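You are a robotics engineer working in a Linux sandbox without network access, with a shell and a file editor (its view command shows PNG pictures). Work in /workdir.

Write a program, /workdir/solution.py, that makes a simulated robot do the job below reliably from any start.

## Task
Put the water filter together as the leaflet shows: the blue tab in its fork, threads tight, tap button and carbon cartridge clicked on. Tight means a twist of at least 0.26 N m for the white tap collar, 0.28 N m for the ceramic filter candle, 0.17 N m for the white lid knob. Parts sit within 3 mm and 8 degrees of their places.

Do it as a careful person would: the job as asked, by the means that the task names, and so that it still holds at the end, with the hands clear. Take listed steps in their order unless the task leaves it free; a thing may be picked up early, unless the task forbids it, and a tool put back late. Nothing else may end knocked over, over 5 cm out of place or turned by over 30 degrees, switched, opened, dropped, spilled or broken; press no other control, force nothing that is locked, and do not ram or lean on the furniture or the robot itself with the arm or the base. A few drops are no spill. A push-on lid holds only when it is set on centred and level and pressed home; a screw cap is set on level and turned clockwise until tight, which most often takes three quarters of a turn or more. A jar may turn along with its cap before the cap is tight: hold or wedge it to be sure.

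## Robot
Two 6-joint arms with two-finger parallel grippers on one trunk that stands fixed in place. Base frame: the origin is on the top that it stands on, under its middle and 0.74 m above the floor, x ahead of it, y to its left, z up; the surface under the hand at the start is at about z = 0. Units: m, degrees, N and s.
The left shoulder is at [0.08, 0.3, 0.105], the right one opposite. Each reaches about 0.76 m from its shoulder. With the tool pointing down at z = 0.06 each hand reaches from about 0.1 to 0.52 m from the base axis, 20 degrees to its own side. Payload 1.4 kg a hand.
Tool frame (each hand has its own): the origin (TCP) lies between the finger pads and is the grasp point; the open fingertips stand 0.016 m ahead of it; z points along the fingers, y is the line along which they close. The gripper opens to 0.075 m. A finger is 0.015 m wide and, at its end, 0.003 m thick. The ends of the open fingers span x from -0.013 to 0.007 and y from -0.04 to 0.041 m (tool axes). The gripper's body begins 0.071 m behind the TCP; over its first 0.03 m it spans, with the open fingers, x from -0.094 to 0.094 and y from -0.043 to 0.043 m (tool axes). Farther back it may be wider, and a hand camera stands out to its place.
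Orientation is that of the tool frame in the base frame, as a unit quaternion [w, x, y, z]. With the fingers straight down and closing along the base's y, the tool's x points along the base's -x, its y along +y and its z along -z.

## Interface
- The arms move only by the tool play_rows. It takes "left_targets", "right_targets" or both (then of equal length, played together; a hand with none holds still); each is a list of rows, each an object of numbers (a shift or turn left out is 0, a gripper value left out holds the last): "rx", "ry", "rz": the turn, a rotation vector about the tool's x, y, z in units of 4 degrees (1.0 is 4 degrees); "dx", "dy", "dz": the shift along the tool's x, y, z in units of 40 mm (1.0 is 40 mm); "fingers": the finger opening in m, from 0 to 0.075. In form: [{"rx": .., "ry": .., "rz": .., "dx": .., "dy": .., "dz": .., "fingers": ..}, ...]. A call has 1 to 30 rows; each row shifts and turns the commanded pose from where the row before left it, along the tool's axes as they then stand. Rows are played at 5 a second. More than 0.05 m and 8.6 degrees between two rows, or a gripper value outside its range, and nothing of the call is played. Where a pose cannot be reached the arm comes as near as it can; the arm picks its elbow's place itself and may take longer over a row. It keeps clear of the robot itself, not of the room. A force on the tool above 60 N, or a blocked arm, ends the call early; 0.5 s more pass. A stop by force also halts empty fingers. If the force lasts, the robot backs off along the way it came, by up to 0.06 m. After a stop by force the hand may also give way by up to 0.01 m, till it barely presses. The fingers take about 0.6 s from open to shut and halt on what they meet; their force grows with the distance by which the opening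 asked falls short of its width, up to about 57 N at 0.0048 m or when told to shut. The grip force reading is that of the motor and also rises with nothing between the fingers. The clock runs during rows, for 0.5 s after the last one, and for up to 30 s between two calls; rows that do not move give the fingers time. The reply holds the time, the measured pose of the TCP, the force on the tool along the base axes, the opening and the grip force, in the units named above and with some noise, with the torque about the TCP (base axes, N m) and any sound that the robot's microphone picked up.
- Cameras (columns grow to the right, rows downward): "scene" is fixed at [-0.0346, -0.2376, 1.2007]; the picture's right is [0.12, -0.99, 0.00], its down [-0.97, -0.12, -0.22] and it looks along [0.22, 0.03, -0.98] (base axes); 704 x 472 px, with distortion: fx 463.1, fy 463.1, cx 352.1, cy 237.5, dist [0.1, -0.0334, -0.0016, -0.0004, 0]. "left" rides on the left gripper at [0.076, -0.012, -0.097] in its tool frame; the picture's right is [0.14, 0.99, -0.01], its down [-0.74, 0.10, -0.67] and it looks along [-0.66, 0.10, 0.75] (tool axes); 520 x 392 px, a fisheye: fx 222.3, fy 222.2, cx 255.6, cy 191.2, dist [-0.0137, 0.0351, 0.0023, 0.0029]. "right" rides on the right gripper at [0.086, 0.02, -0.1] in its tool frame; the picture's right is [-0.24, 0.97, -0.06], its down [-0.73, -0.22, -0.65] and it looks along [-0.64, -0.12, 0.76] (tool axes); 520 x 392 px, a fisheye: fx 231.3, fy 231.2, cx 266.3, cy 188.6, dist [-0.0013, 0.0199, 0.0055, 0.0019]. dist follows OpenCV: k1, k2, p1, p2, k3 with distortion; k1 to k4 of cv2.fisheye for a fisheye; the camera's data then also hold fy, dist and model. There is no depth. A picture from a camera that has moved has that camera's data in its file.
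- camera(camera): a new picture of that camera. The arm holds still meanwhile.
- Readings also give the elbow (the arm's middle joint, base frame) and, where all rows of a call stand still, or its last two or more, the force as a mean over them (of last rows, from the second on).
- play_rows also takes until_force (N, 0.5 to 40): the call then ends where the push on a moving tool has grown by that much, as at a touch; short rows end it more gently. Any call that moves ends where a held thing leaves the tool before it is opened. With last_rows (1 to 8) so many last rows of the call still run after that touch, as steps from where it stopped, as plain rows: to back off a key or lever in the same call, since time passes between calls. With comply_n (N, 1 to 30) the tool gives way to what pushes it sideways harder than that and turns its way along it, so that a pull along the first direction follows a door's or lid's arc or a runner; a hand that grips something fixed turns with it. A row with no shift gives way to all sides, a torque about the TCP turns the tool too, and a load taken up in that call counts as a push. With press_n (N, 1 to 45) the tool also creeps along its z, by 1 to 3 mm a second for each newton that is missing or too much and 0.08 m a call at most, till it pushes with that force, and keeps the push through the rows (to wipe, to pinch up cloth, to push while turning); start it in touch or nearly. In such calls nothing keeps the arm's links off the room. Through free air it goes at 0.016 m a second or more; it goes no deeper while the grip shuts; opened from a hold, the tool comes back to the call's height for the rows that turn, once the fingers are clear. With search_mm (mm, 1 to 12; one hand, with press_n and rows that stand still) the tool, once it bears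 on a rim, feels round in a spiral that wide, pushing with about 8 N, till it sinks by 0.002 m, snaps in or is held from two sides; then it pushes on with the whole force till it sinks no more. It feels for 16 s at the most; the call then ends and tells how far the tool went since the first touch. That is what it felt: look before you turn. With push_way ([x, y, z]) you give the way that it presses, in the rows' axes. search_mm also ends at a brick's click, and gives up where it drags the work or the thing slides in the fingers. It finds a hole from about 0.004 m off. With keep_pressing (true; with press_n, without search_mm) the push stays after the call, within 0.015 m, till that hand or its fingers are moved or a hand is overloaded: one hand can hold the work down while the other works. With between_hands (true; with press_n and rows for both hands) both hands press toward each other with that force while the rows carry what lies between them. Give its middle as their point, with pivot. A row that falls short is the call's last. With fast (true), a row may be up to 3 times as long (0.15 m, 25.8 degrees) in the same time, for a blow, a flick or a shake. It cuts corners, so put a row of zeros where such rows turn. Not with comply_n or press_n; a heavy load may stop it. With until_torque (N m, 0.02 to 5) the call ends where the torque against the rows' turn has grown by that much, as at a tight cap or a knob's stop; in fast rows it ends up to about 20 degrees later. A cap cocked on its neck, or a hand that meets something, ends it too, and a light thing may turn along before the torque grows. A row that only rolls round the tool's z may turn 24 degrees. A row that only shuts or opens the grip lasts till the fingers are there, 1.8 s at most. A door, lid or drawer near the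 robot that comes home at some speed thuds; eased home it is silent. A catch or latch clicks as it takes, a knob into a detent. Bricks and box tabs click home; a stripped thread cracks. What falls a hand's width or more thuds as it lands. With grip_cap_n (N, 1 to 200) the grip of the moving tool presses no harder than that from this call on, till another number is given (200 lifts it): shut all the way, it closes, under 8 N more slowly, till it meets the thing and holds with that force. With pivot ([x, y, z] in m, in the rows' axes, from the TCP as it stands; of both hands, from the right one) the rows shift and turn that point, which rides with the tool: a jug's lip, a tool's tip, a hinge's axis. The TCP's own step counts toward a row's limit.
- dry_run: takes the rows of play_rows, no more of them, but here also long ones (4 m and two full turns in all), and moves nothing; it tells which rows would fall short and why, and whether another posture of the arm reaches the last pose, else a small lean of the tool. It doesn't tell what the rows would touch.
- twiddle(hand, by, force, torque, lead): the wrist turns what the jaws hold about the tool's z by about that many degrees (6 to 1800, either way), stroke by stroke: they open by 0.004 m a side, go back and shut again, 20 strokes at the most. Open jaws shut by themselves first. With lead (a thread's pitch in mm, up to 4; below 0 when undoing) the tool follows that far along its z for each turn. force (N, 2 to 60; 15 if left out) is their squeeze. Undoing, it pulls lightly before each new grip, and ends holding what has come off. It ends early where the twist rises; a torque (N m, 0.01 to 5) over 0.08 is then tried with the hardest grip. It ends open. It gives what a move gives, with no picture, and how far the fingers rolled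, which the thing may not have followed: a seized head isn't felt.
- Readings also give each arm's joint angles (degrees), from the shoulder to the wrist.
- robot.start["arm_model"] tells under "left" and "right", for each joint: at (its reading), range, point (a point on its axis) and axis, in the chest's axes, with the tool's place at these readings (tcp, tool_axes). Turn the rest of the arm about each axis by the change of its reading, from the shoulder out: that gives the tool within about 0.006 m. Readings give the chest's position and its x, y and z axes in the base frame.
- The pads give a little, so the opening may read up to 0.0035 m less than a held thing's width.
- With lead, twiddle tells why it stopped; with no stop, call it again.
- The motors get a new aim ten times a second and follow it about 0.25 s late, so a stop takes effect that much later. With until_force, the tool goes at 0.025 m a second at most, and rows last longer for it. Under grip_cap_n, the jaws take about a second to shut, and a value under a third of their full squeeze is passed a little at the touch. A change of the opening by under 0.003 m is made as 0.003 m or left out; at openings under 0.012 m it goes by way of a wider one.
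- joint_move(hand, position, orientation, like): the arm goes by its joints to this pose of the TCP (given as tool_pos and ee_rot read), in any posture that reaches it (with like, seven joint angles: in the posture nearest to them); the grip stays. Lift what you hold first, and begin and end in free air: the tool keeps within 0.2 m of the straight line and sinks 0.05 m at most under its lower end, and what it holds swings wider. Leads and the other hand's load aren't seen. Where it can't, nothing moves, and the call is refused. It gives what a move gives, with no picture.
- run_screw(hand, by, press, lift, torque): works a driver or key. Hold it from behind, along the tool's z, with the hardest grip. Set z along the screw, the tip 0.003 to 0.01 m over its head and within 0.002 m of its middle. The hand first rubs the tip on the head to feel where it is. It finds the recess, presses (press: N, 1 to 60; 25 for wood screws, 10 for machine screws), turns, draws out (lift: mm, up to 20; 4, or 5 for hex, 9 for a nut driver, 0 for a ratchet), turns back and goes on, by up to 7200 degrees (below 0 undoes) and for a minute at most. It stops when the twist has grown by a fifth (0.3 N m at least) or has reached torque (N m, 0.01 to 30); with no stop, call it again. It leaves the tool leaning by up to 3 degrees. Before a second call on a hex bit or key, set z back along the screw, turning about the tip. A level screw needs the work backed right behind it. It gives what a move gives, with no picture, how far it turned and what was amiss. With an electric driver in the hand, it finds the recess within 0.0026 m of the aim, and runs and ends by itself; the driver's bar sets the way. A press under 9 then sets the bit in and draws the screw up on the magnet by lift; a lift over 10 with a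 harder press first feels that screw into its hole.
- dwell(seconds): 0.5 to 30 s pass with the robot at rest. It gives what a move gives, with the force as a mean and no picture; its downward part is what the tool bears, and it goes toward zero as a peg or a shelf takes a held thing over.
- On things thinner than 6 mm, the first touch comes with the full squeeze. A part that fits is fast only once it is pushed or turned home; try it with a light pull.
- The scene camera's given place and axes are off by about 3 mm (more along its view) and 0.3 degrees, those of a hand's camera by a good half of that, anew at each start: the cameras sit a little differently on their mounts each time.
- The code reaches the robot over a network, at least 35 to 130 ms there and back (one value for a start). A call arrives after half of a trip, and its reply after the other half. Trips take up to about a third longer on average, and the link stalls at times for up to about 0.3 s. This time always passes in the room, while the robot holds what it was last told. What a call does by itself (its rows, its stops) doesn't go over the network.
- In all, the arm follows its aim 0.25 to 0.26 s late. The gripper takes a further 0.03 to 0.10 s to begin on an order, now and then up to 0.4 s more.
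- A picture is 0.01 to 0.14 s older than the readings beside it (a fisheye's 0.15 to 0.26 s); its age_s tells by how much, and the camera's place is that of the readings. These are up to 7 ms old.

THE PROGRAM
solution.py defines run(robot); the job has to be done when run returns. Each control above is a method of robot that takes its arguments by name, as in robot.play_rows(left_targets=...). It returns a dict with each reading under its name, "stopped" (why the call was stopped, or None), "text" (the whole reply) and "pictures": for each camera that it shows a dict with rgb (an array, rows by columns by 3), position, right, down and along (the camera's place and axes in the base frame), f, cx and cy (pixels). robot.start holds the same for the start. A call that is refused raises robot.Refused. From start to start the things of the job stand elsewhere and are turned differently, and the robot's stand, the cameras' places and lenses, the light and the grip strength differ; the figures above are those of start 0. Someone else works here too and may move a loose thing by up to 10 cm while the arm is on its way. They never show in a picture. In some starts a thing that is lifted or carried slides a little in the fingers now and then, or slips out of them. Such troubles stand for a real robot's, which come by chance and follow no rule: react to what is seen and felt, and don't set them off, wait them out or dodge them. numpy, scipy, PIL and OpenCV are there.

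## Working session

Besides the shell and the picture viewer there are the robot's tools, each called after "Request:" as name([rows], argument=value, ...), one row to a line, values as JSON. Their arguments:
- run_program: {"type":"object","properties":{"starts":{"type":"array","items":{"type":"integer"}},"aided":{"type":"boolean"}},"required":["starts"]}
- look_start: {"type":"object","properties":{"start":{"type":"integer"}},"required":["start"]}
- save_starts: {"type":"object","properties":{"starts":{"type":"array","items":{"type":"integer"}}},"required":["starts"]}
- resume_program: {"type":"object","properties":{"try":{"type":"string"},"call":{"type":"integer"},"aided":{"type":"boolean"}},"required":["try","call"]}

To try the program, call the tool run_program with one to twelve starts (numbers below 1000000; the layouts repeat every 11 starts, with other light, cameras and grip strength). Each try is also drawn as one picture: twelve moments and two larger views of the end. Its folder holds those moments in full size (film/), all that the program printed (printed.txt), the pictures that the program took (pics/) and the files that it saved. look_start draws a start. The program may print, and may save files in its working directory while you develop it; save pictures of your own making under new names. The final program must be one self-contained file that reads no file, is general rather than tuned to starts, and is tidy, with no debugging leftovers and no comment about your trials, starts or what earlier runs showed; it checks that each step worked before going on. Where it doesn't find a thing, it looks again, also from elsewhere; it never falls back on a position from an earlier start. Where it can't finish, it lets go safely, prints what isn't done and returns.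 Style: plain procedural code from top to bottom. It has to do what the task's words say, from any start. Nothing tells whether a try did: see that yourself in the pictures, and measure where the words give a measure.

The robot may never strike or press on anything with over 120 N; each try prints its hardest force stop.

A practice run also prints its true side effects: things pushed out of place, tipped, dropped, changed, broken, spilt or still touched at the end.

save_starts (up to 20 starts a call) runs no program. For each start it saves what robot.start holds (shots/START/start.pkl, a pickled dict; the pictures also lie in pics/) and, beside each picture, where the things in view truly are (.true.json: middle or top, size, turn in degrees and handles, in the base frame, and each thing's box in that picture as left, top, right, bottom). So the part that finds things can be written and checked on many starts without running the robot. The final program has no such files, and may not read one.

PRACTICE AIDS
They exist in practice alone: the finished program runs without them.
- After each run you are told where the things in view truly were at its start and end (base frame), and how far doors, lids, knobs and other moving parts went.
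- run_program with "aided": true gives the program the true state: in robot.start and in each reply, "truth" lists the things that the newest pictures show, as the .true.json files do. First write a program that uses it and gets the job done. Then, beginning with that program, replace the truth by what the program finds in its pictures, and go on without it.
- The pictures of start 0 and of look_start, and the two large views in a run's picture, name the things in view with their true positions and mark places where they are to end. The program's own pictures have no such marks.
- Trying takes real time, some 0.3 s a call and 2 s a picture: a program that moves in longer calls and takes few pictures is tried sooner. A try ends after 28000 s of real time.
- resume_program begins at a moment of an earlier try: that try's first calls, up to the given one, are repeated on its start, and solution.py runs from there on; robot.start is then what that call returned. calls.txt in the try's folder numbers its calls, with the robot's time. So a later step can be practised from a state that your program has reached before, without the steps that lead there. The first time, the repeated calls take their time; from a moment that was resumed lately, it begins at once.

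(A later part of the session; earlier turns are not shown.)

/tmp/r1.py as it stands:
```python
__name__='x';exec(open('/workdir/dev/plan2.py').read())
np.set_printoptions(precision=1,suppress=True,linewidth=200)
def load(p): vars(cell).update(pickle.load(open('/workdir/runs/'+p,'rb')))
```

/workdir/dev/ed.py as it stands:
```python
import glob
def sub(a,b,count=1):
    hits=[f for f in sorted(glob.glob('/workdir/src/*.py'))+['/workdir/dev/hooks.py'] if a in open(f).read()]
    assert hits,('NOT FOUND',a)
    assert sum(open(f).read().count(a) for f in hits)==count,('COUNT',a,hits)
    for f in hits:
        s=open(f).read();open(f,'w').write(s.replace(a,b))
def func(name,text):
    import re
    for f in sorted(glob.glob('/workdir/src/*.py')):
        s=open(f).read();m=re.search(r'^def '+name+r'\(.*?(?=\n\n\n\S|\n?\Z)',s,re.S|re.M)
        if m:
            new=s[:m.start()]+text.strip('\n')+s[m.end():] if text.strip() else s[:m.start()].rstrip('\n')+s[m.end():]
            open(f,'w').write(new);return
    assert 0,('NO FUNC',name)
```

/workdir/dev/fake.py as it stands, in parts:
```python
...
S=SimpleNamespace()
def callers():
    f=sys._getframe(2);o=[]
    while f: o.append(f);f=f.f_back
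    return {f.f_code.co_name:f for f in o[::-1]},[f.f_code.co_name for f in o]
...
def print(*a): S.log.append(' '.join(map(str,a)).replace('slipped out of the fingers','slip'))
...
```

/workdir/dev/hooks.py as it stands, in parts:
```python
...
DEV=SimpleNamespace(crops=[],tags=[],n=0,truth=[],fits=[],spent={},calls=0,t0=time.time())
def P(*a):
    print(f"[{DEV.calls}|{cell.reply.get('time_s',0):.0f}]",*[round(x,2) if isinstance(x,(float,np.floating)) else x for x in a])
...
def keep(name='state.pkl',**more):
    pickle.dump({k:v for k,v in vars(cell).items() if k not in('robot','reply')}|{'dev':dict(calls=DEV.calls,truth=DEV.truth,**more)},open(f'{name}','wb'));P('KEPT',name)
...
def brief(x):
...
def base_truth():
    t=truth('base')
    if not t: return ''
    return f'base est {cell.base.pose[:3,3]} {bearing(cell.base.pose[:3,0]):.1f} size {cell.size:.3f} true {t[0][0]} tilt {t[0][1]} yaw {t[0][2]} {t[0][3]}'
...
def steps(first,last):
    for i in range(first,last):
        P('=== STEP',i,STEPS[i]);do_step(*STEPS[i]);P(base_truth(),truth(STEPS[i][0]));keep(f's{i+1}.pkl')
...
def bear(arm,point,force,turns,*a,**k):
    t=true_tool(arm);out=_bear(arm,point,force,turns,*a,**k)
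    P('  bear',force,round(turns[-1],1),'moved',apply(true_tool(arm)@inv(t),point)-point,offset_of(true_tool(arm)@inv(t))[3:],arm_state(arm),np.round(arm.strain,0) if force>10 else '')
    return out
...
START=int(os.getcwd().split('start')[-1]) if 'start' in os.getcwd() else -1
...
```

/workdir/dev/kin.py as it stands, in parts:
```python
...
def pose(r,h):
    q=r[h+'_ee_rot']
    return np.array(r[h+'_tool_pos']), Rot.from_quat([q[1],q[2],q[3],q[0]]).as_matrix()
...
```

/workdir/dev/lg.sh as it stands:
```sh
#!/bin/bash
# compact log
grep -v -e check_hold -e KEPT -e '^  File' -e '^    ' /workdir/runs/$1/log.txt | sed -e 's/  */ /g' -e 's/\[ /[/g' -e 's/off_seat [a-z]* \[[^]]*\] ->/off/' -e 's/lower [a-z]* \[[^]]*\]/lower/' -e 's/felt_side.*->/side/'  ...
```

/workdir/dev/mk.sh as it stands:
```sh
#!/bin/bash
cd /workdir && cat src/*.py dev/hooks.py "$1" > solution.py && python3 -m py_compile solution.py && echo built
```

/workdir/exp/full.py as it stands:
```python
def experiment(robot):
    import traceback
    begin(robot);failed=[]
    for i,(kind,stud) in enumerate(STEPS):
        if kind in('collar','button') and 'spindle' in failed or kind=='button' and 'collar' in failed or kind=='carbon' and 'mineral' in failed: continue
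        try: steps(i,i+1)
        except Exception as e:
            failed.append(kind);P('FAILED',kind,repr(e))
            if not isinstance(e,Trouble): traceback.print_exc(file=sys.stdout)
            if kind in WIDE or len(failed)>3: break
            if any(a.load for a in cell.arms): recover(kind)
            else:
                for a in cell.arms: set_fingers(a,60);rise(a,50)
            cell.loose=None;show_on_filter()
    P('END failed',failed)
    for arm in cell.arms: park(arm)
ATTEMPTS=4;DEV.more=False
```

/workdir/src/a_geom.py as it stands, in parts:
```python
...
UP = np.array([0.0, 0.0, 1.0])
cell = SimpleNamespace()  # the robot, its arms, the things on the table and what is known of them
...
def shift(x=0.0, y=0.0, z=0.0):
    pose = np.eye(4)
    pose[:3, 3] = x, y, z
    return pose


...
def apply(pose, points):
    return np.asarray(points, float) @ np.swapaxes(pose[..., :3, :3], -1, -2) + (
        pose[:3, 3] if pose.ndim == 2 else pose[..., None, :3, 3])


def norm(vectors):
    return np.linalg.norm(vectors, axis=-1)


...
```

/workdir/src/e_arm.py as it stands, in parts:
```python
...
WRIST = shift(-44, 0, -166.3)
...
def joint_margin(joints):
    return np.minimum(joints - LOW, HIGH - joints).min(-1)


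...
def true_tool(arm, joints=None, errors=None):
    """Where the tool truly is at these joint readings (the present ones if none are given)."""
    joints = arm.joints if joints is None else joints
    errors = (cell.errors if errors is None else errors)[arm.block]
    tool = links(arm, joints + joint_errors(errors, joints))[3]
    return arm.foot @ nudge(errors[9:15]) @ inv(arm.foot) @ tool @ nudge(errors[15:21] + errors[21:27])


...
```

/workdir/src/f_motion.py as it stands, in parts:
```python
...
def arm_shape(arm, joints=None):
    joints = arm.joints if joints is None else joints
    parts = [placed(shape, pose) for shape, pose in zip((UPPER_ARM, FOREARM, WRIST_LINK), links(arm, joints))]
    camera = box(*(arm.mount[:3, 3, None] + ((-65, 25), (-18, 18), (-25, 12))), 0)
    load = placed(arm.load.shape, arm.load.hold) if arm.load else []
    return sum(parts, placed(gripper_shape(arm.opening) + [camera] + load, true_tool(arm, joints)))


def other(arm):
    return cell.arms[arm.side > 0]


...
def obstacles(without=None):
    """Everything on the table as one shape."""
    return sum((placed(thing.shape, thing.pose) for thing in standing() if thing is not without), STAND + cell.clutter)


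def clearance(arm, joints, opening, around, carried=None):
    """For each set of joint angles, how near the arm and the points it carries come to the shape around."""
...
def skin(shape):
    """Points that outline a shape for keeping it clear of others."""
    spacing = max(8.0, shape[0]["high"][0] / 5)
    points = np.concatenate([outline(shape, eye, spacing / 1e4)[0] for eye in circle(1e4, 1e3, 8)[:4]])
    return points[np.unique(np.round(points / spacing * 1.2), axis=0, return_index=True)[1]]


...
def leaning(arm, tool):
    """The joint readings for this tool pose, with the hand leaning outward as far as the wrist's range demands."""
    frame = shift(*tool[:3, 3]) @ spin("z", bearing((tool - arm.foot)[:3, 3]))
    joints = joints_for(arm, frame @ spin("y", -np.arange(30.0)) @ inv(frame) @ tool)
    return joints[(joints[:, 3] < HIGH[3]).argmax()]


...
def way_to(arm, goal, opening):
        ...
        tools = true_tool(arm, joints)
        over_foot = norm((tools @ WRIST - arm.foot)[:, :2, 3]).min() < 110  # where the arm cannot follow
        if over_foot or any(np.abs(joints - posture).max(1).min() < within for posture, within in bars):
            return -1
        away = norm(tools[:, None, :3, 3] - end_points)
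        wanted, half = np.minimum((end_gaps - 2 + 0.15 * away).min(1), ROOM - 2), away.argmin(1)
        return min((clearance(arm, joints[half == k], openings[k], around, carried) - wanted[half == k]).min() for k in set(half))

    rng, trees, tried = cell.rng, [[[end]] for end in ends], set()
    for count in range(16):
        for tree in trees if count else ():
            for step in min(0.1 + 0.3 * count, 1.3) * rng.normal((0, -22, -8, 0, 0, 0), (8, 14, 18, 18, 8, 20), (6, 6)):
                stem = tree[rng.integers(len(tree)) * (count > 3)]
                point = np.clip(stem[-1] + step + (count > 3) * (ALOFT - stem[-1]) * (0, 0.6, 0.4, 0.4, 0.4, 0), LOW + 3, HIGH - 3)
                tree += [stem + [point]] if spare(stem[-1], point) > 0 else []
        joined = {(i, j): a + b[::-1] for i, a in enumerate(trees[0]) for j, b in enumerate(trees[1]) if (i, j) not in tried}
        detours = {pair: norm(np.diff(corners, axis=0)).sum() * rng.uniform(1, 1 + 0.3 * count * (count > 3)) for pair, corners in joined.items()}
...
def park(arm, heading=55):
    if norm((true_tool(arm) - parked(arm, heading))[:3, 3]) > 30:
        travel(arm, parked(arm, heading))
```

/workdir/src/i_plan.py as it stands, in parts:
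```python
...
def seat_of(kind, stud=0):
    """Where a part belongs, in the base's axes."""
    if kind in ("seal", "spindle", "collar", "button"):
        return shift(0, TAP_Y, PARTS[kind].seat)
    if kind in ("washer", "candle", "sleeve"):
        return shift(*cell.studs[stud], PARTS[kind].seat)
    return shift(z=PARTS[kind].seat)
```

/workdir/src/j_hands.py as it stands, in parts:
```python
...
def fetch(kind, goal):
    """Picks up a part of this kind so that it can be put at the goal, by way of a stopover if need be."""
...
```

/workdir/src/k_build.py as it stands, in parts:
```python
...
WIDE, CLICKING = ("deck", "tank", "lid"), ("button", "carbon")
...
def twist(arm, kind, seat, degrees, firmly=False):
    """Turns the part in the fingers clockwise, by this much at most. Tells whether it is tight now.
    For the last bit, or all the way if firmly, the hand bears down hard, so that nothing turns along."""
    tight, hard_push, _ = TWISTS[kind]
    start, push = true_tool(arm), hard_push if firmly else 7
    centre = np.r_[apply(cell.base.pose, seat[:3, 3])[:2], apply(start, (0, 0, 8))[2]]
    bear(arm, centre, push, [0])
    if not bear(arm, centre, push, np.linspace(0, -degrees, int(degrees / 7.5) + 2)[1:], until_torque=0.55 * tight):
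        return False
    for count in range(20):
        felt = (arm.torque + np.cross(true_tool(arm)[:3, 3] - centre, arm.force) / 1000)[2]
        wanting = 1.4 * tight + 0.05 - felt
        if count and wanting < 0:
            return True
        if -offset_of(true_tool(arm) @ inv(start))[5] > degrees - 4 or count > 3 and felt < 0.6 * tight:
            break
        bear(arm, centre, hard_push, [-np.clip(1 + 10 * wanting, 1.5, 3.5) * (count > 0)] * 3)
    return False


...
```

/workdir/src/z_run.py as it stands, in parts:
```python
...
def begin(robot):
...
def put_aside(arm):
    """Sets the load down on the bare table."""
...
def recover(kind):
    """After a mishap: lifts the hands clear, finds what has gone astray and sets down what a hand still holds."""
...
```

```bash
cd /workdir && cat > /tmp/e.py <<'EOF'
exec(open('/workdir/dev/ed.py').read())
sub('''        bear(arm, centre, hard_push, [-np.clip(1 + 10 * wanting, 1.5, 3.5) * (count > 0)] * 3)''','''        push = hard_push + 2 * np.clip(count - 2, 0, 3) * (kind != "collar")
        bear(arm, centre, float(push), [-np.clip(1 + 10 * wanting, 1.5, 3.5) * (count > 0)] * 3)''')
sub('rng, trees, tried = cell.rng, [[[end]] for end in ends], set()','rng, trees, tried = cell.rng, [[[end]] for end in ends], set()')
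EOF
python3 /tmp/e.py; cat > /tmp/x2.py <<'EOF'
_way_to=way_to
def way_to(arm,goal,opening):
    try: return _way_to(arm,goal,opening)
    except Trouble:
        os.makedirs('/tmp/ways',exist_ok=True);n=len(os.listdir('/tmp/ways'))
        pickle.dump(({k:v for k,v in vars(cell).items() if k not in('robot','reply')},arm.name,goal,opening,callers()[1][:4]),open(f'/tmp/ways/{seed}_{S.step}_{n}.pkl','wb'));raise
EOF
cat > exp/one.py <<'EOF'
def experiment(robot):
    begin(robot);steps(0,1)
ATTEMPTS=4;DEV.more=False
EOF
python3 dev/fake.py "[100]" "exec(open('/tmp/x2.py').read())" && dev/mk.sh exp/full.py; cat src/g_look.py src/i_search.py
```

```text
100 L45 ok 42s carbon: the left arm does not reach there | 
built


# ---------------------------------------------------------------- looking with a hand's camera

LEAST, GOOD = 0.3, 0.5  # the agreement of a thing's edges at which it counts as seen, and as well seen


def take_up(view):
    """Places a hand's view where the filter now expects it, and makes it the one that the filter learns from."""
    forget(slice(view.arm.block.stop - 6, view.arm.block.stop), PLAY_DOUBT)
    view.pose = true_tool(view.arm, view.joints) @ view.arm.mount
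    return view


def snap(arm):
    """A view from the hand's camera."""
    view = prepare(cell.robot.camera(camera=arm.name)["pictures"][arm.name])
    view.arm, view.joints = arm, joints_of(arm, view.pose @ inv(arm.bracket))
    return take_up(view)


def screen_for(view, thing):
    """What may hide the thing from the view: the hands, their loads and the other things."""
    arm, tool = view.arm, view.pose @ inv(view.arm.mount)
    screen = placed(gripper_shape(arm.opening), tool) + arm_shape(other(arm))
    if arm.load and arm.load is not thing:
        screen += placed(arm.load.shape, tool @ arm.load.hold)
    return sum((placed(it.shape, it.pose) for it in standing() if it is not thing and norm((it.pose - tool)[:3, 3]) < 400), screen)


def watch(thing, doubt):
    """Makes a loose thing the one in view, its place known only to within doubt."""
    cell.watched = thing
    forget(THING, [doubt, doubt, doubt * (1.0 if lies(thing.pose) else 0.6)])


def corrected(thing, change):
    """The thing's pose after this change of the filter's state."""
    x, y, turn = change[BASE] if thing is cell.base else change[THING] * (thing is cell.watched)
    place = thing.pose[:3, 3]
    return (shift(*place + (x, y, change[TABLE])) @ spin("z", turn) @ shift(*-place) @ thing.pose
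            @ grow(1 + change[SIZE] / 100))


def coloured(view, kind, pose, screen):
    """Whether the seal shows red at this pose, or a washer black; their edges alone are easily mistaken."""
    if kind not in ("seal", "washer"):
        return True
    points = apply(pose, circle(12.8, 4.6, 24))
    seen = ~hidden(screen, points, view.pose[:3, 3])
    red, green, blue = sample(view.rgb, to_pixels(view, apply(inv(view.pose), points))[None])[0].T
    return (seen & (red > 1.4 * np.maximum(green, blue) if kind == "seal" else green < 0.4)).sum() > 0.7 * seen.sum()


def best_fit(view, thing, pose, spreads):
    """Fits the thing with wider and wider spreads, till one fits well. Gives the fit and its spread's number."""
    screen, best, most = screen_for(view, thing) + placed(thing.cover, pose), (None, None), 0.0
    for number, spread in enumerate(spreads):
        found = fit(view, thing.face, pose, spread, screen)
        merit = found.score - 0.007 * found.values @ found.values - 0.07 * number
        if found.score > LEAST + 0.05 * number and merit > max(most, LEAST - 0.1):
            best, most = ((found, number), merit) if coloured(view, thing.kind, found.pose, screen) else (best, most)
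        if most > GOOD - 0.04:
            break
    return best


def locate(view, thing):
    """Fits a thing that rests on the table, and lets the filter learn from it. Gives the fit, or None."""
    forget(LOOKS, np.array([20, 30, 30]) / thing.face[0]["high"][0])
    arm, before = view.arm, cell.errors.copy()

    def seen(camera, where):
        return grow(1 / size_of(where)) @ inv(camera) @ where

    def expected(errors):
        size, *leans = errors[LOOKS]
        where = corrected(thing, errors - before) @ nudge([0, 0, 0, *leans, 0]) @ grow(1 + size / 100)
        return seen(true_tool(arm, view.joints, errors) @ arm.mount, where)

    back, place = inv(expected(before)), BASE if thing is cell.base else THING
    slopes = slopes_of(lambda errors: offset_of(back @ expected(errors)), before)
    slacks = [np.array([1, 1, 0.5]) * slack for slack in ((0, 4, 14) if thing is cell.base else (0, 14))]
    spreads = [np.linalg.cholesky(slopes @ cell.doubt @ slopes.T + slopes[:, place] * slack ** 2 @ slopes[:, place].T)
               for slack in slacks]
    found, number = best_fit(view, thing, thing.pose, spreads)
    if not found:
        return None
    loosen(place, slacks[number])
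    gain = cell.doubt @ slopes.T @ inv(spreads[number].T)
    measured = offset_of(back @ seen(view.pose, found.pose))
    for _ in range(3):
        missing = measured - offset_of(back @ expected(cell.errors))
        cell.errors = cell.errors + gain @ np.linalg.solve(spreads[number], missing)
    cell.doubt = cell.doubt - gain @ (np.eye(6) - found.doubt) @ gain.T
    view.pose = true_tool(arm, view.joints) @ arm.mount
    change = cell.errors - before
    growth = grow(1 + change[SIZE] / 100)
    cell.size *= growth[0, 0]
    for it in cell.things:
        it.pose, it.hold, it.grasped = corrected(it, change), it.hold @ growth, it.grasped @ growth
    return found


def see_base(arm):
    """Takes a picture and finds the filter in it. Gives the view."""
    view = snap(arm)
    if not locate(view, cell.base):
        raise Lost("the filter's base is not where it was seen")
    return view


def check_hold(view):
    """Fits the hand's load and notes how it sits in the fingers; it may have slid since it was grasped."""
    arm, thing = view.arm, view.arm.load
    tool = view.pose @ inv(arm.mount)
    axes, grip = thing.grasped[:3, :3].T / size_of(thing.grasped), apply(inv(thing.grasped), (0, 0, 6))
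    ray = grip - apply(inv(thing.grasped), arm.mount[:3, 3])
    seeming = np.r_[ray * 0.25 / thing.face[0]["high"][0], 0, 0, 0]
    spreads = []
    for slide in (1.2, 4.2):
        turns = axes * (1.0, 2.1 * slide, 1.0)
        spreads.append(np.c_[np.block([[axes * (slide, 0.6, slide), np.cross(grip, np.radians(turns.T)).T],
                                       [np.zeros((3, 3)), turns]]), seeming])
    spec = PARTS[thing.kind]
    squash = np.diag([1, np.clip(arm.opening / (spec.width * cell.size - 0.5), 0.5, 1) ** spec.flat, 1, 1])  # rubber gives
    found, number = best_fit(view, thing, tool @ squash @ thing.grasped, spreads)
    if found:
        thing.hold = thing.grasped @ nudge(spreads[number][:, :6] @ found.values[:6])
        thing.grasped = thing.hold if number else thing.grasped
    return found


def new_thing(kind, pose):
    """shape: all its bodies; face: those that it is recognised by; cover: those that only hide the face;
    hold: its pose in the tool's axes while held."""
    cell.count += 1
    return SimpleNamespace(number=cell.count, kind=kind, shape=SHAPES[kind], face=SHAPES[kind], cover=[], pose=pose,
                           hold=np.eye(4), grasped=np.eye(4), stopovers=0, fast=False)


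def calibrate(arm):
    """Looks at the base from several sides, so that the filter knows the arm's errors there."""
    park(other(arm))
    for swing, tilt, back, side in ((0, 35, 50, 0), (30, 20, 70, 50), (-35, 45, 40, -50), (0, 50, 130, 0), (0, 25, 20, 0)):
        middle = cell.base.pose[:3, 3]
        heading = bearing(middle - arm.foot[:3, 3]) + swing * arm.side
        back += max(norm(middle - arm.foot[:3, 3]) - 520, 0)
        point = apply(shift(*middle) @ spin("z", heading), (-back, side * arm.side, 185))
        goals = np.array([tool_at(point, heading, tilt + more) for more in (0, 10, 20, 30)])
        good = merits(arm, goals, (0,), arm.opening, obstacles()) > 12
        if good.any():
            travel(arm, goals[good][0])
            see_base(arm)
    arm.calibrated = True


# ---------------------------------------------------------------- searching for a part that has gone astray

def grounded(places):
    """The places at the height where a thing would come to rest: on the table or on a wide part."""
    heights = np.full(places.shape[:-1], cell.errors[TABLE])
    for body in sum((placed(thing.shape, thing.pose) for thing in standing()), []):
        if "corners" in body and body["high"][0] > 60 and not body["clear"]:
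            size, top = size_of(body["pose"]), body["corners"][:body["corners"][:, 0].argmax() + 1]
            radii = norm(places[..., :2] - body["pose"][:2, 3]) / size
            level = body["pose"][2, 3] + size * np.interp(np.maximum(radii, 35), top[:, 0], top[:, 1])
            heights = np.where(radii < 82, np.maximum(heights, level), heights)
    return places * (1, 1, 0) + heights[..., None] * UP


def novelty(view):
    """For each pixel of a scene view, how much it speaks for a stray part: most where something new shows,
    less where the first view was hidden, little where this one is."""
    first = cell.first_view
    small = sum((placed(thing.shape, thing.pose) for thing in standing() if thing.shape[0]["high"][0] < 60), [])
    vacated = ndimage.binary_dilation(view.valid > first.valid, iterations=3)
    comparable = (view.unhidden & first.unhidden > 0) & (view.valid == first.valid) & ~vacated
    new = changed(view) & comparable & ~silhouette(view, placed(cell.built[:1] + cell.built[2:], cell.base.pose))
    cases = [silhouette(view, small), new & ndimage.binary_dilation(view.busy, iterations=2), view.busy & vacated & (view.valid > 0),
             new | view.busy | (view.valid == 0)]
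    return np.select(cases, np.float32([0, 1, 0.6, 0.1]))


def likely_places(view, signs):
    """The places where a stray part may be; first those with the most signs of it, and near the last part seen."""
    places = grounded(MAP[::2, ::2].reshape(-1, 3))
    pixels = to_pixels(view, apply(inv(view.pose), places + 6 * UP)).reshape(-1, len(MAP[0, ::2]), 2)
    chance = sample(ndimage.gaussian_filter(signs, 4), pixels).ravel()
    able = (chance > 0.05) & (distances(STAND + cell.clutter[1:], places + 6 * UP) > 5) & (places[:, 0] > 0)
    merit = np.where(able, 900 * np.minimum(chance, 0.4 + 0.3 * chance) - norm(places - cell.last_seen), -np.inf)
    found = []
    while merit.max() > -np.inf and len(found) < 70:
        found.append(places[merit.argmax()])
        merit[norm(places - found[-1]) < 40] = -np.inf
    return np.array(found)


def look_at(place):
    """A view of the place from the hand that gets a good one, or None."""
    tools = np.concatenate([tool_at(place, TURNS[::2], tilt) @ shift(z=-back) for tilt in (-20, 0, 20, 40) for back in (70, 130, 220)])
    around, found = obstacles(), []
    for arm in cell.arms:
        cameras = (tools @ arm.mount)[:, :3, 3]
        merit = merits(arm, tools, (0,), 75, around, place) - 0.04 * norm((cameras - place) * (2, 2, 1)) - 100 * bool(arm.load)
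        found.append((merit.max(), arm, tools[merit.argmax()]))
    merit, arm, tool = max(found, key=lambda each: each[0])
    with suppress(Trouble):
        if merit > -10:
            park(other(arm))
            travel(arm, tool, 75)
            return snap(arm)


def examine(view, thing, place, doubt):
    """The best fit of the thing near the place, whichever way it rests there; or None.
    A fit counts less if it lies far off or is mostly hidden."""
    screen, fits = screen_for(view, thing), []
    for angle in LEANS.get(thing.kind, (0,)):
        turnable = angle % 180 or thing.kind == "deck"
        for turn in range(0, 360, 20 if turnable else 360):
            pose = resting(thing.kind, place, turn, angle)
            slopes = slopes_of(lambda v: offset_of(inv(pose) @ resting(thing.kind, place + (*v[:2], 0), turn + v[2], angle)), np.zeros(3))
            found = fit(view, thing.shape, pose, slopes * (doubt, doubt, 7 if turnable else 0.01), screen)
            showing, whole = (len(visible_edges(view, thing.shape, found.pose, before)[0]) for before in (screen, []))
            found.score = found.score * min(2 * showing / whole, 1) - 0.007 * found.values @ found.values
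            fits += [found] if coloured(view, thing.kind, found.pose, screen) else []
    return max(fits, key=lambda found: found.score, default=None)


def search(kind, scene):
    """Looks for a part of this kind with the hands' cameras, at the places that the scene view leaves in doubt."""
    thing, signs, most = new_thing(kind, None), novelty(scene), LEAST + 0.08
    places = likely_places(scene, signs)

    def merit(found):
        if not (found and apart(kind, found.pose)):
            return 0
        return found.score + 0.2 * sample(signs, to_pixels(scene, apply(inv(scene.pose) @ found.pose, skin(thing.shape)))[None]).mean()

    for _ in range(12):
        if most > GOOD or not len(places):
            break
        view, near = look_at(places[0]), norm(places - places[0]) < 75
        for place in places[near] if view else ():
            if most < GOOD and merit(found := examine(view, thing, place, 11)) > most - 0.05:
                place = grounded(place_of(kind, found.pose))
                if merit(found := (nearer := look_at(place)) and examine(nearer, thing, place, 5)) > most:
                    thing.pose, most = found.pose, merit(found)
        places = places[~near]
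    if thing.pose is not None:
        cell.things.append(thing)
        under = distances(placed(thing.shape, thing.pose), MAP + place_of(kind, thing.pose) * UP + 3 * UP) < 14
        cell.clutter[0] = heap((cell.clutter[0]["map"] == 0) & ~under, 45)
```

```bash
cd /workdir && cat > exp/one.py <<'EOF'
def experiment(robot):
    begin(robot)
    for kind in {47:['seal'],39:['knob'],46:['sleeve'],45:['sleeve']}[START]:
        p=fetch(kind,cell.base.pose@seat_of(kind));P('FETCHED',brief(p));put_aside(p.arm);park(p.arm)
ATTEMPTS=4;DEV.more=False
EOF
dev/mk.sh exp/one.py; (nohup nice -n 19 python3 dev/fake.py "range(101,220)" "exec(open('/tmp/x2.py').read())" > /tmp/fake2.txt 2>&1 &)
```

```text
built
```

Request:
run_program(starts=[47,39], aided=true)

```text
start 47: the program ran to its end; ended at 206 s after 141 calls; force stops 0; side effects: none; picture: runs/073_start47/film.png
truly, at the start (base frame, m): filter base middle [0.414, -0.049, 0.06], turned -75.0 degrees; red tap seal middle [0.135, -0.32, 0.001], turned -10.0 degrees; tap spindle middle [0.463, -0.379, 0.028], turned 150.0 degrees; mineral stone cartridge middle [0.149, 0.201, 0.018], turned -159.0 degrees; candle deck middle [0.583, 0.403, 0.02], turned -77.0 degrees; black rubber washer middle [0.337, 0.147, 0.001], turned 64.0 degrees; blue mesh sleeve middle [0.384, 0.47, 0.032], turned 106.0 degrees; blue mesh sleeve middle [0.331, 0.42, 0.032], turned 93.0 degrees; black rubber washer middle [0.308, -0.311, 0.001], turned 119.0 degrees; blue mesh sleeve middle [0.092, -0.127, 0.032], turned -43.0 degrees; clear upper tank middle [0.473, 0.207, 0.054], turned -116.0 degrees; blue filter lid middle [0.447, -0.239, 0.021], turned 84.0 degrees; white tap collar middle [0.253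, 0.299, 0.008], turned -9.0 degrees; blue tap button middle [0.156, 0.35, 0.007], turned -50.0 degrees; black carbon cartridge middle [0.391, 0.362, 0.013], turned -98.0 degrees; ceramic filter candle middle [0.332, -0.173, 0.017], turned -96.0 degrees
truly, at the end (base frame, m): filter base middle [0.414, -0.049, 0.06], turned -75.0 degrees; red tap seal middle [0.142, -0.039, 0.001], turned -155.0 degrees; tap spindle middle [0.463, -0.379, 0.028], turned 150.0 degrees; mineral stone cartridge middle [0.149, 0.201, 0.018], turned -159.0 degrees; candle deck middle [0.583, 0.403, 0.02], turned -77.0 degrees; black rubber washer middle [0.337, 0.147, 0.001], turned 64.0 degrees; blue mesh sleeve middle [0.384, 0.47, 0.032], turned 106.0 degrees; black rubber washer middle [0.132, -0.417, 0.001], turned 30.0 degrees; blue mesh sleeve middle [0.331, 0.42, 0.032], turned 93.0 degrees; black rubber washer middle [0.308, -0.311, 0.001], turned 119.0 degrees; blue mesh sleeve middle [0.092, -0.127, 0.032], turned -43.0 degrees; clear upper tank middle [0.473, 0.207, 0.054], turned -116.0 degrees; blue filter lid middle [0.447, -0.239, 0.021], turned 84.0 degrees; white tap collar middle [0.253, 0.299, 0.008], turned -9.0 degrees; blue tap button middle [0.156, 0.35, 0.007], turned -50.0 degrees; black carbon cartridge middle [0.391, 0.362, 0.013], turned -98.0 degrees

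start 39: the program ran to its end; ended at 166 s after 109 calls; force stops 0; side effects: none; picture: runs/073_start39/film.png
truly, at the start (base frame, m): filter base middle [0.341, -0.016, 0.061], turned -78.0 degrees; red tap seal middle [0.172, -0.004, 0.001], turned -61.0 degrees; tap spindle middle [0.271, 0.136, 0.028], turned -157.0 degrees; mineral stone cartridge middle [0.338, 0.214, 0.018], turned -98.0 degrees; candle deck middle [0.508, 0.499, 0.021], turned -87.0 degrees; black rubber washer middle [0.202, 0.152, 0.001], turned -155.0 degrees; blue mesh sleeve middle [0.308, 0.333, 0.032], turned -130.0 degrees; black rubber washer middle [0.263, -0.179, 0.001], turned 176.0 degrees; blue mesh sleeve middle [0.369, -0.424, 0.032], turned 19.0 degrees; black rubber washer middle [0.207, -0.149, 0.001], turned -65.0 degrees; blue mesh sleeve middle [0.205, -0.398, 0.032], turned 137.0 degrees; clear upper tank middle [0.486, 0.231, 0.055], turned 175.0 degrees; blue filter lid middle [0.454, -0.236, 0.022], turned -30.0 degrees; white tap collar middle [0.354, 0.283, 0.009], turned -110.0 degrees; blue tap button middle [0.152, 0.076, 0.008], turned -144.0 degrees; black carbon cartridge middle [0.146, 0.404, 0.013], turned -171.0 degrees
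truly, at the end (base frame, m): filter base middle [0.336, 0.051, 0.061], turned -77.0 degrees; red tap seal middle [0.172, -0.004, 0.001], turned -61.0 degrees; tap spindle middle [0.271, 0.136, 0.028], turned -157.0 degrees; mineral stone cartridge middle [0.338, 0.214, 0.018], turned -98.0 degrees; candle deck middle [0.508, 0.499, 0.021], turned -87.0 degrees; black rubber washer middle [0.202, 0.152, 0.001], turned -155.0 degrees; blue mesh sleeve middle [0.308, 0.333, 0.032], turned -130.0 degrees; black rubber washer middle [0.263, -0.179, 0.001], turned 176.0 degrees; blue mesh sleeve middle [0.369, -0.424, 0.032], turned 19.0 degrees; black rubber washer middle [0.207, -0.149, 0.001], turned -65.0 degrees; blue mesh sleeve middle [0.205, -0.398, 0.032], turned 137.0 degrees; clear upper tank middle [0.486, 0.231, 0.055], turned 175.0 degrees; blue filter lid middle [0.454, -0.236, 0.022], turned -30.0 degrees; white tap collar middle [0.354, 0.283, 0.009], turned -110.0 degrees; blue tap button middle [0.152, 0.076, 0.008], turned -144.0 degrees; black carbon cartridge middle [0.146, 0.404, 0.013], turned -171.0 degrees
Lost("the filter's base is not where it was seen")
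```

```bash
cd /workdir; dev/lg.sh 073_start47 260 | tail -22; dev/lg.sh 073_start39 260 | tail -22; tail -1 runs/073_start47/log.txt
```

```text
[83|87] survey -> view missing []
[83|87] next_carry seal [321.5 -65.7 67.6] -> (seal[136. -323. -1.] plan(right w0 t-36 -30>70 sFalse m20) [280. -380. -0.8])
[88|124] examine view seal[133. -322. -0.] [133. -321.6 -0.5] 5 -> fit(0.97 v0.0 l0)
[91|127] go_above seal[133. -322. -0.] plan(right w0 t-36 -30>70 sFalse m20) -> True
[94|133] lower 3 -> 6.3 F[3. -1.9 3.9] T[-0.01, 0.01, 0.01] o44.4 z16.6
[96|138] grip right seal 0 -> None F[1.7 -1.5 4.9] T[-0.03, -0.03, 0.01] o14.5 z16.7
[98|139] >> right hand would fall short: row 4, 5, 6, 7 (row 4: the arm would meet the robot's body; short by 0.006 m and 4.0 degrees; another posture of the arm reaches the last pose)
[103|151] lower -> 16.4 F[1.1 3.5 5.7] T[0.04, -0.04, 0.01] o14.5 z16.5
[106|154] set_down right [280. -380. -0.8] 70.0 -> None
[106|154] next_carry seal [321.5 -65.7 67.6] -> (seal[280. -381. -0.] plan(right w0 t20 -20>120 sFalse m32) None)
[121|168] calibrate right -> None base est [435.6 -36.4 0.2] -75.2 size 0.954 true [414. -49. 60.] tilt 0 yaw -75.0 [-0.001, 0.122]
[124|172] examine view seal[280. -380. -0.] [280.3 -380.3 -0.3] 5 -> fit(0.92 v0.0 l0)
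[125|172] go_above seal[280. -380. -0.] plan(right w0 t20 -20>120 sFalse m32) -> True
[128|179] lower 3 -> 6.0 F[-1.7 1.3 5.5] T[-0.14, 0.02, -0.02] o44.4 z16.7
[130|184] grip right seal 0 -> None F[0. 0.1 0.1] T[0.01, 0.01, 0.01] o14.2 z16.7
[131|186] FETCHED plan(right w0 t20 -20>120 sFalse m32)
[136|198] lower -> 16.4 F[-0.3 -1.1 5.4] T[-0.05, 0.01, -0.03] o14.2 z17.4
[139|201] set_down right [140. -40. 0.] 100.0 -> None
real 329 cpu 132 {'play_rows': [48, 66, 168], 'dry_run': [39, 18, 0], 'camera': [37, 22, 0], 'play_rows+press': [4, 4, 8], 'play_rows+load': [6, 11, 14], 'dry_run+load': [3, 0, 0], 'play_rows+press+load': [4, 15, 16]}
[83|90] survey -> view missing []
[83|90] next_carry knob [364.4 -3.5 260.3] -> (knob[143. 294. -2.] plan(left w0 t-32 30>-130 sFalse m15) [220. 80. -1.6])
[88|127] examine view knob[141. 294. -2.] [141. 294.2 -2. ] 5 -> fit(0.70 v0.0 l0)
[91|132] go_above knob[141. 294. -2.] plan(left w0 t-32 30>-130 sFalse m15) -> True
[95|138] grip left knob 0 -> None F[-0.2 -0.1 0.2] T[0.01, -0.01, 0.01] o31.4 z26.3
[101|152] lower -> 13.7 F[-0.2 -1.1 4.9] T[-0.04, 0.05, 0.03] o31.4 z24.4
[104|155] set_down left [220. 80. -1.6] -130.0 -> None
[104|155] next_carry knob [364.4 -3.5 260.3] -> (knob[221. 81. -2.] plan(right w0 t48 70>150 s60.0 m25) None)
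Traceback (most recent call last):
<run_path>.Lost: the filter's base is not where it was seen
real 292 cpu 127 {'play_rows': [40, 59, 149], 'dry_run': [33, 17, 0], 'camera': [30, 18, 0], 'play_rows+load': [3, 6, 8], 'dry_run+load': [1, 0, 0], 'play_rows+press+load': [2, 6, 8]}
real 329 cpu 132 {'play_rows': [48, 66, 168], 'dry_run': [39, 18, 0], 'camera': [37, 22, 0], 'play_rows+press': [4, 4, 8], 'play_rows+load': [6, 11, 14], 'dry_run+load': [3, 0, 0], 'play_rows+press+load': [4, 15, 16]}
```

View /workdir/runs/073_start39/film.png

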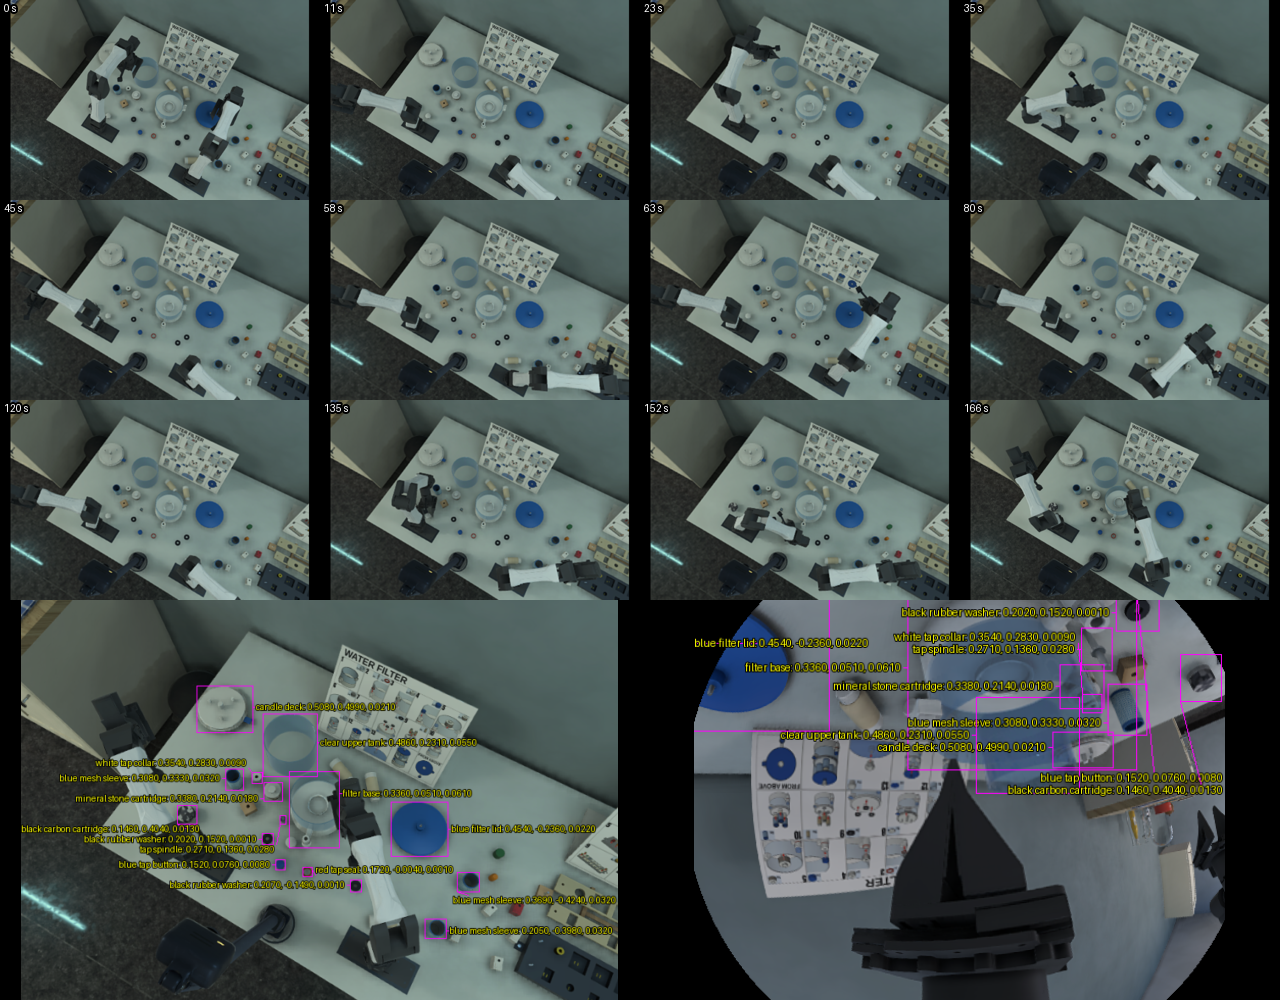

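```bash
cd /workdir && sed -n 150,371p src/h_scene.py
```

```text
        poses = np.concatenate([shift(x, y) @ poses[:36] for x in range(-18, 19, 4) for y in range(-18, 19, 4)])
        pose = poses[colour_match(view, kind, poses).argmax()]
        poses, spread = (pose, turned_round(kind, pose) @ shift(z=5)), np.eye(6)[:, (1, 2, 3)] * (3, 4, 5)
    elif kind == "deck":
        poses = poses[[colour_match(view, kind, poses).argmax()]]
    elif kind == "base":
        poses = poses[np.argsort([agreement(view, visible_edges(view, shape[2:], pose, []), pose) for pose in poses])[-3:]]
    else:
        poses, spread = poses[:1], spread[:, :2]
    return max((fit(view, shape, pose, spread, []) for pose in poses), key=lambda found: found.score)


def appraise(views, kind, place):
    """Fits a thing of this kind near the place, in the views that show it best.
    Gives the agreement of its edges and of its colours over these views, and its pose."""
    weights = np.sqrt([showing(view, SHAPES[kind], resting(kind, place, 0, 90 * (kind == "candle"))) + 1e-9 for view in views])
    some = [i for i in np.argsort(-weights)[:8] if weights[i] > 0.3 * weights.max()]
    pose = max((fit_near(views[i], kind, place) for i in some[:3]), key=lambda found: found.score).pose
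    fits = [fit(views[i], SHAPES[kind], pose, sliding(pose, 2.2), []) for i in some]
    scores = [(found.score, colour_match(views[i], kind, found.pose)) for i, found in zip(some, fits)]
    return *np.average(scores, 0, weights[some]), np.median([found.pose for found in fits], 0)


def candidates(views, kind, most=7):
    """The appraisals of the places that look most like a thing of this kind."""
    weights = [worth(view, MAP) * cv2.blur(np.float32(from_above(view, view.valid, 12)), (15, 15)) ** 4 for view in views]
    alike = sum(weight * cv2.dilate(likeness(view, kind, cell.size), None, iterations=2 * (len(views) > 1))
                for view, weight in zip(views, weights)) / (sum(weights) + 1e-5)
    for place, radius in (footprint(it) for it in standing() if footprint(it)[1] < 60):
        alike[norm(MAP[..., :2] - place) < radius + 3] = -9
    alike[(distances(cell.clutter[1:], MAP - (30, 0, 0)) <= 0) | (distances(STAND, MAP) <= 0)] = -9
    best, found = alike.max(), []
    while len(found) < most and alike.max() > best - 0.7:
        place = MAP[np.unravel_index(alike.argmax(), alike.shape)]
        alike[norm(MAP - place) < (50 if kind == "candle" else 1.3 * SHAPES[kind][0]["high"][0] + 12)] = -9
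        found.append(appraise(views, kind, place))
    return found


def gauge_size(scene):
    """Takes the size of the parts against their shapes from the large round ones."""
    sizes = np.arange(0.82, 1.11, 0.02)
    weights = softmax([12 * sum(likeness(scene, kind, size).max() for kind in ("base", *WIDE)) for size in sizes])
    cell.size = sizes @ weights
    cell.doubt[SIZE, SIZE] += np.cov(100 * sizes, aweights=weights, bias=True)


def footprint(thing):
    return place_of(thing.kind, thing.pose)[:2], thing.shape[0]["high"][0] * size_of(thing.pose)


def table_top():
    """The space over what is table for certain, as a shape: all that lies between the arms' feet and the things."""
    discs = [footprint(thing) for thing in cell.things] + [(arm.foot[:2, 3], 50) for arm in cell.arms]
    return [hull(np.concatenate([circle(radius, z, 8) + (x, y, 0) for (x, y), radius in discs for z in (-200, 200)]), 0)]


def within_filter(kind, pose):
    """Whether a thing of this kind at the pose would take the room of one that is fitted already."""
    radius, _, height = SHAPES[kind][0]["high"]
    inside = apply(pose, circle(0.7 * radius, height / 2, 12))
    return bool(cell.fitted) and (distances(placed(cell.built, cell.base.pose), inside) < -1).mean() > 0.5


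def apart(kind, pose):
    """Whether a thing of this kind has room at the pose, beside, on or in the known ones."""
    place, radius = place_of(kind, pose), SHAPES[kind][0]["high"][0] * cell.size
    if within_filter(kind, pose):
        return False
    return all(norm(place[:2] - footprint(it)[0]) > (0.4 if {kind, it.kind} <= {"seal", "washer"} else 0.8) * (radius + footprint(it)[1])
               or radius < 60 < footprint(it)[1] and (it.kind == "tank" or place[2] > cell.errors[TABLE] + 6) for it in standing())


def missing(kind):
    return MARKS[kind][0] - cell.fitted.count(kind) - sum(it.kind == kind for it in cell.things)


def believed(kind, found):
    """The poses of those candidates that may be further things of this kind, the likeliest first."""
    for score, colour, pose in sorted(found, key=lambda each: -each[0] * each[1]):
        place = place_of(kind, pose)
        new = all(norm(place[:2] - footprint(it)[0]) > 12 for it in cell.mistaken if it.kind == kind)
        if missing(kind) > 0 and score > MARKS[kind][1] and colour > MARKS[kind][2] and new and apart(kind, pose):
            yield pose


def register(views, thing):
    """Lets the filter learn from a large thing in the hands' views that show it, and places them all anew."""
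    shows = [showing(view, thing.shape, thing.pose) for view in views]
    for i in np.argsort(shows)[::-1]:
        if shows[i] > 0.008:
            locate(take_up(views[i]), thing)
    for view in views:
        take_up(view)


def find_bare_base(scene, views):
    """Finds the base in each view by itself, since the views do not agree well yet, and takes the place that most bear out.
    Its round body then brings the views together, and they tell how it is turned."""
    shape = SHAPES["base"]
    found = [(score * colour, pose) for view in [scene] + views for score, colour, pose in candidates([view], "base", 1)
             if score > MARKS["base"][1] and colour > MARKS["base"][2] and showing(view, shape, pose) > 0.008]
    if not found:
        return
    pose = max(found, key=lambda one: one[0] * sum(merit for merit, each in found if norm((each - one[1])[:3, 3]) < 70))[1]
    overhead = fit(scene, shape[:2], pose, sliding(pose, 25), [])
    cell.base = base = new_thing("base", overhead.pose if overhead.score > 0.4 else pose)
    cell.things.append(base)
    forget(BASE, [8, 8, 3] if overhead.score > 0.4 else [25, 25, 3])
    base.face = shape[:2]
    register(views, base)
    base.face, views = shape, [view for view in [scene] + views if showing(view, shape, base.pose) > 0.008]
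    poses = [fit_near(view, "base", fit(view, shape[:2], base.pose, sliding(base.pose, 5), []).pose[:3, 3] * (1, 1, 0)).pose
             for view in views]
    pose = max(poses, default=pose, key=lambda each: sum(fit(view, shape, each, sliding(each, 5), []).score for view in views))
    base.pose = base.pose @ spin("z", bearing(pose[:3, 0]) - bearing(base.pose[:3, 0]))


def find_things(scene, views):
    """Adds the missing things that show in the scene view and the hands' views, and maps what else stands on the table."""
    doubt, first, cell.clutter = cell.doubt.copy(), not cell.size, []
    if first:
        gauge_size(scene)
    if missing("base"):
        find_bare_base(scene, views)
    for view in [scene] + views:
        cover(view, sum((placed(thing.shape, thing.pose) for thing in standing()), []))
    for kind in list(MARKS)[1:]:
        for pose in believed(kind, candidates([scene] + views, kind)) if missing(kind) and kind not in cell.toppled else ():
            cell.things.append(thing := new_thing(kind, pose))
            if first and kind in WIDE:
                watch(thing, 8)
                register(views, thing)
            for view in [scene] + views:
                cover(view, placed(thing.shape, thing.pose))
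        if kind in ("tank", "spindle"):  # the last of the large parts, and of all
            map_clutter([scene] + views)
    cell.doubt += 0.1 * doubt * first  # later looks from close by count for more than these


def morphed(area, operation, width):
    disc = cv2.getStructuringElement(cv2.MORPH_ELLIPSE, (int(width / PITCH) | 1,) * 2)
    return cv2.morphologyEx(np.uint8(area), operation, disc) > 0


def map_clutter(views):
    """Maps what is not bare table in most views that show it: low things, and large bright ones that stand tall."""
    known = sum((placed(thing.shape, thing.pose) for thing in standing()), [])
    seen, taken, bright = (np.zeros(MAP.shape[:2]) for _ in range(3))
    for view in views:
        shows = from_above(view, view.valid * ~silhouette(view, known, 5)) > 0
        busy, weight = shows & (from_above(view, np.uint8(view.busy)) > 0), shows * np.sqrt(worth(view, MAP))
        bright += weight * morphed(busy & (from_above(view, view.tone)[..., 0] > -0.7), cv2.MORPH_CLOSE, 70)
        seen, taken = seen + weight, taken + weight * morphed(busy, cv2.MORPH_CLOSE, 24)
    low = morphed(morphed(taken > 0.7 * seen + 0.02, cv2.MORPH_OPEN, 14), cv2.MORPH_ERODE, 4)
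    low &= distances(STAND, MAP) > 22
    tall = (bright > 0.6 * seen) & (MAP[..., 0] > 450)
    tall &= morphed(morphed(tall, cv2.MORPH_OPEN, 110), cv2.MORPH_DILATE, 50)
    cell.clutter, cell.bare = [heap(low, 45), heap(tall, 290, 0.2)], ~low & ~tall


def scene_view():
    picture = cell.robot.camera(camera="scene")["pictures"]["scene"]
    return overview(prepare(picture))


def changed(view):
    """The pixels in which a scene view differs from the first one."""
    ratio = np.log(view.rgb + 0.2) - np.log(cell.first_view.rgb + 0.2)
    return norm(ndimage.gaussian_filter(ratio - np.median(ratio, (0, 1)), (1, 1, 0))) > 0.12


def still_there(view, thing):
    """Whether the thing shows where it was, or cannot be seen there."""
    area = silhouette(view, placed(thing.shape, thing.pose))
    if (view.valid[area] == 0).mean() > 0.3 or (changed(view) | cell.first_view.valid)[area & (view.valid > 0)].mean() < 0.1:
        return True
    found = fit(view, thing.shape, thing.pose, sliding(thing.pose, 4), [])
    edges, colours = MARKS[thing.kind][1:3]
    return found.score > 0.85 * edges and colour_match(view, thing.kind, found.pose) > 0.9 * colours


def tour():
    """Views of the whole table from the cameras of the empty hands: each arm swings in stretched, and out again bent."""
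    postures = [(heading, 14, 62, 84, 64, 95) for heading in range(-95, 60, 29)]
    postures += [(heading, -14, 92, 84, 120, -85) for heading in range(50, -130, -35)]
    views = []
    for arm in [arm for arm in cell.arms if not arm.load]:
        for posture in postures:
            joints = np.array([posture, np.subtract(posture, (0, 12, 18, 0, 0, 0))])
            for goal in true_tool(arm, joints)[clearance(arm, joints, 0, obstacles()) == ROOM][:1]:
                travel(arm, goal, 0)
                views.append(overview(snap(arm)))
        park(arm, 105)
    return views


def survey():
    """Looks over the table with the arms swung aside, and drops the things that are gone.
    The hands' cameras then look for all that is missing. Gives the scene view."""
    for arm in cell.arms:
        park(arm, 105)
    scene = scene_view()
    cell.first_view = cell.first_view or scene
    kept = [arm.load for arm in cell.arms] + [find_base(scene)] if cell.base else []
    cell.things = [it for it in cell.things if any(it is each for each in kept) or still_there(scene, it)]
    cell.base = None if missing("base") else cell.base
    if any(missing(kind) > (bool(cell.loose) and kind == cell.loose.kind) for kind in set(MARKS) - cell.toppled):
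        find_things(scene, tour())
    cover(scene, sum((placed(thing.shape, thing.pose) for thing in standing()), []))
    loosen(BASE, [8, 8, 2])
    return scene


def find_base(view):
    """Finds the filter again if it has been moved, and leaves it out of the view. Gives it, unless it is still bare."""
    base = cell.base
    if cell.fitted or cell.loose:
        near, far = (fit(view, base.shape, base.pose, np.eye(6)[:, (0, 1, 5)] * spread, []) for spread in ((7, 7, 1), (45, 45, 8)))
        base.pose = far.pose if far.score > near.score + 0.08 else base.pose
        cover(view, placed(base.shape, base.pose))
        return base
```

```bash
cd /workdir && cat exp/full.py > exp/two.py && cat >> exp/two.py <<'EOF'
_begin=begin
def begin(robot):
    _begin(robot)
    if START==39:
        try: p=fetch('knob',cell.base.pose@seat_of('knob'));put_aside(p.arm)
        except Trouble as e:
            print(e);keep('moved.pkl');recover('knob');P(base_truth())
EOF
dev/mk.sh exp/two.py; cat /tmp/fake2.txt | cut -c1-200
```

```text
built
101 L28 ok 56s candle: the tank slip; fell [414. 386.] 0 | 
102 L53 ok 63s  | seal:rise/take/fetch:load:spindle=-2 washer:lower/peck/put_in/place:hand:base=-2
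103 L35 ok 71s candle: no free way for the left arm; candle: the candle slip; fell [120. -35.] 90 | sleeve:rise/take/fetch:load:feet=-8
104 L18 ok 67s candle: no free way for the left arm | washer:lower/peck/put_in/place:hand:base=-1
105 L38 ok 35s candle: the candle slip; fell [243.  -7.] 0; moved tank[581. 378.] | washer:lower/peck/put_in/place:hand:base=-1
106 L36 ok 76s moved mineral[275. 205.]; candle: the candle slip; fell [ 389. -142.] 90 | collar:travel/screw/fasten:wrist:other=-3 collar:screw/fasten:wrist:other=-3 collar:bear/twist/screw:wrist:oth
```

```bash
cd /workdir && ls /tmp/ways; cat > /tmp/w1.py <<'EOF'
exec(open('/tmp/r1.py').read())
import glob
for f in sorted(glob.glob('/tmp/ways/*.pkl')):
    st,name,goal,opening,who=pickle.load(open(f,'rb'));vars(cell).update(st);arm=cell.arms[name=='right']
    around = obstacles() + arm_shape(other(arm))
    carried = apply(arm.load.hold, skin(arm.load.shape) - 12 * UP * (arm.load.kind in WIDE)) if arm.load else None
    print(f[10:],who,arm.load and arm.load.kind,arm.joints,goal,true_tool(arm)[:3,3],true_tool(arm,goal)[:3,3])
    for q,o in((arm.joints,arm.opening),(goal,opening)):
        Q=np.array([leaning(arm,shift(z=z)@true_tool(arm,q)) for z in range(0,130,12)])
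        print('   up',clearance(arm,Q,o,around,carried),'hand',clearance(arm,Q[:4],o,around),joint_margin(Q)[::3],norm((true_tool(arm,q) @ WRIST - arm.foot)[:2, 3]).round())
    ok=0;t0=time.time()
    for k in range(6):
        try: way_to(arm,goal,opening);ok+=1
        except Trouble: pass
    print('   ok',ok,round(time.time()-t0))
EOF
python3 /tmp/w1.py
```

```text
103_candle_0.pkl
104_candle_1.pkl
103_candle_0.pkl ['travel', 'set_down', 'fetch', 'place'] candle [ 42.8  55.9  42.4  52.1 129.4  36.3] [ 74.1   8.3 116.3  25.4 120.8  45.5] [538.7  -8.8  57.6] [231.1 -33.2  47. ]
   up [ 4.4  4.9  4.1  3.2  3.5 -0.5  6.1 15.2 22.  22.  22. ] hand [4.9 4.9 4.1 3.2] [ 14.4  -2.2 -14.7 -14.7] 532.0
   up [22. 22. 22. 22. 22. 22. 22. 22. 22. 22. 22.] hand [22. 22. 22. 22.] [57.2 54.4 46.3 38.2] 327.0
   ok 0 11
104_candle_1.pkl ['travel', 'screw', 'fasten', 'do_step'] None [ -2.2  -2.6  92.4  78.3  36.1 -74.7] [ 41.4  -7.4  91.1  73.8 143.9  61.6] [344.9 201.5 232.4] [341.7 194.3 256.7]
   up [10.3 11.9 20.  22.  22.  22.  22.  22.  22.  22.  22. ] hand [10.3 11.9 20.  22. ] [9.7 1.1 0.2 1.4] 261.0
   up [18.1 22.  22.  22.  22.  22.  22.  22.  22.  22.  22. ] hand [18.1 22.  22.  22. ] [14.2  5.7  0.4  0.7] 250.0
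   ok 6 1
```

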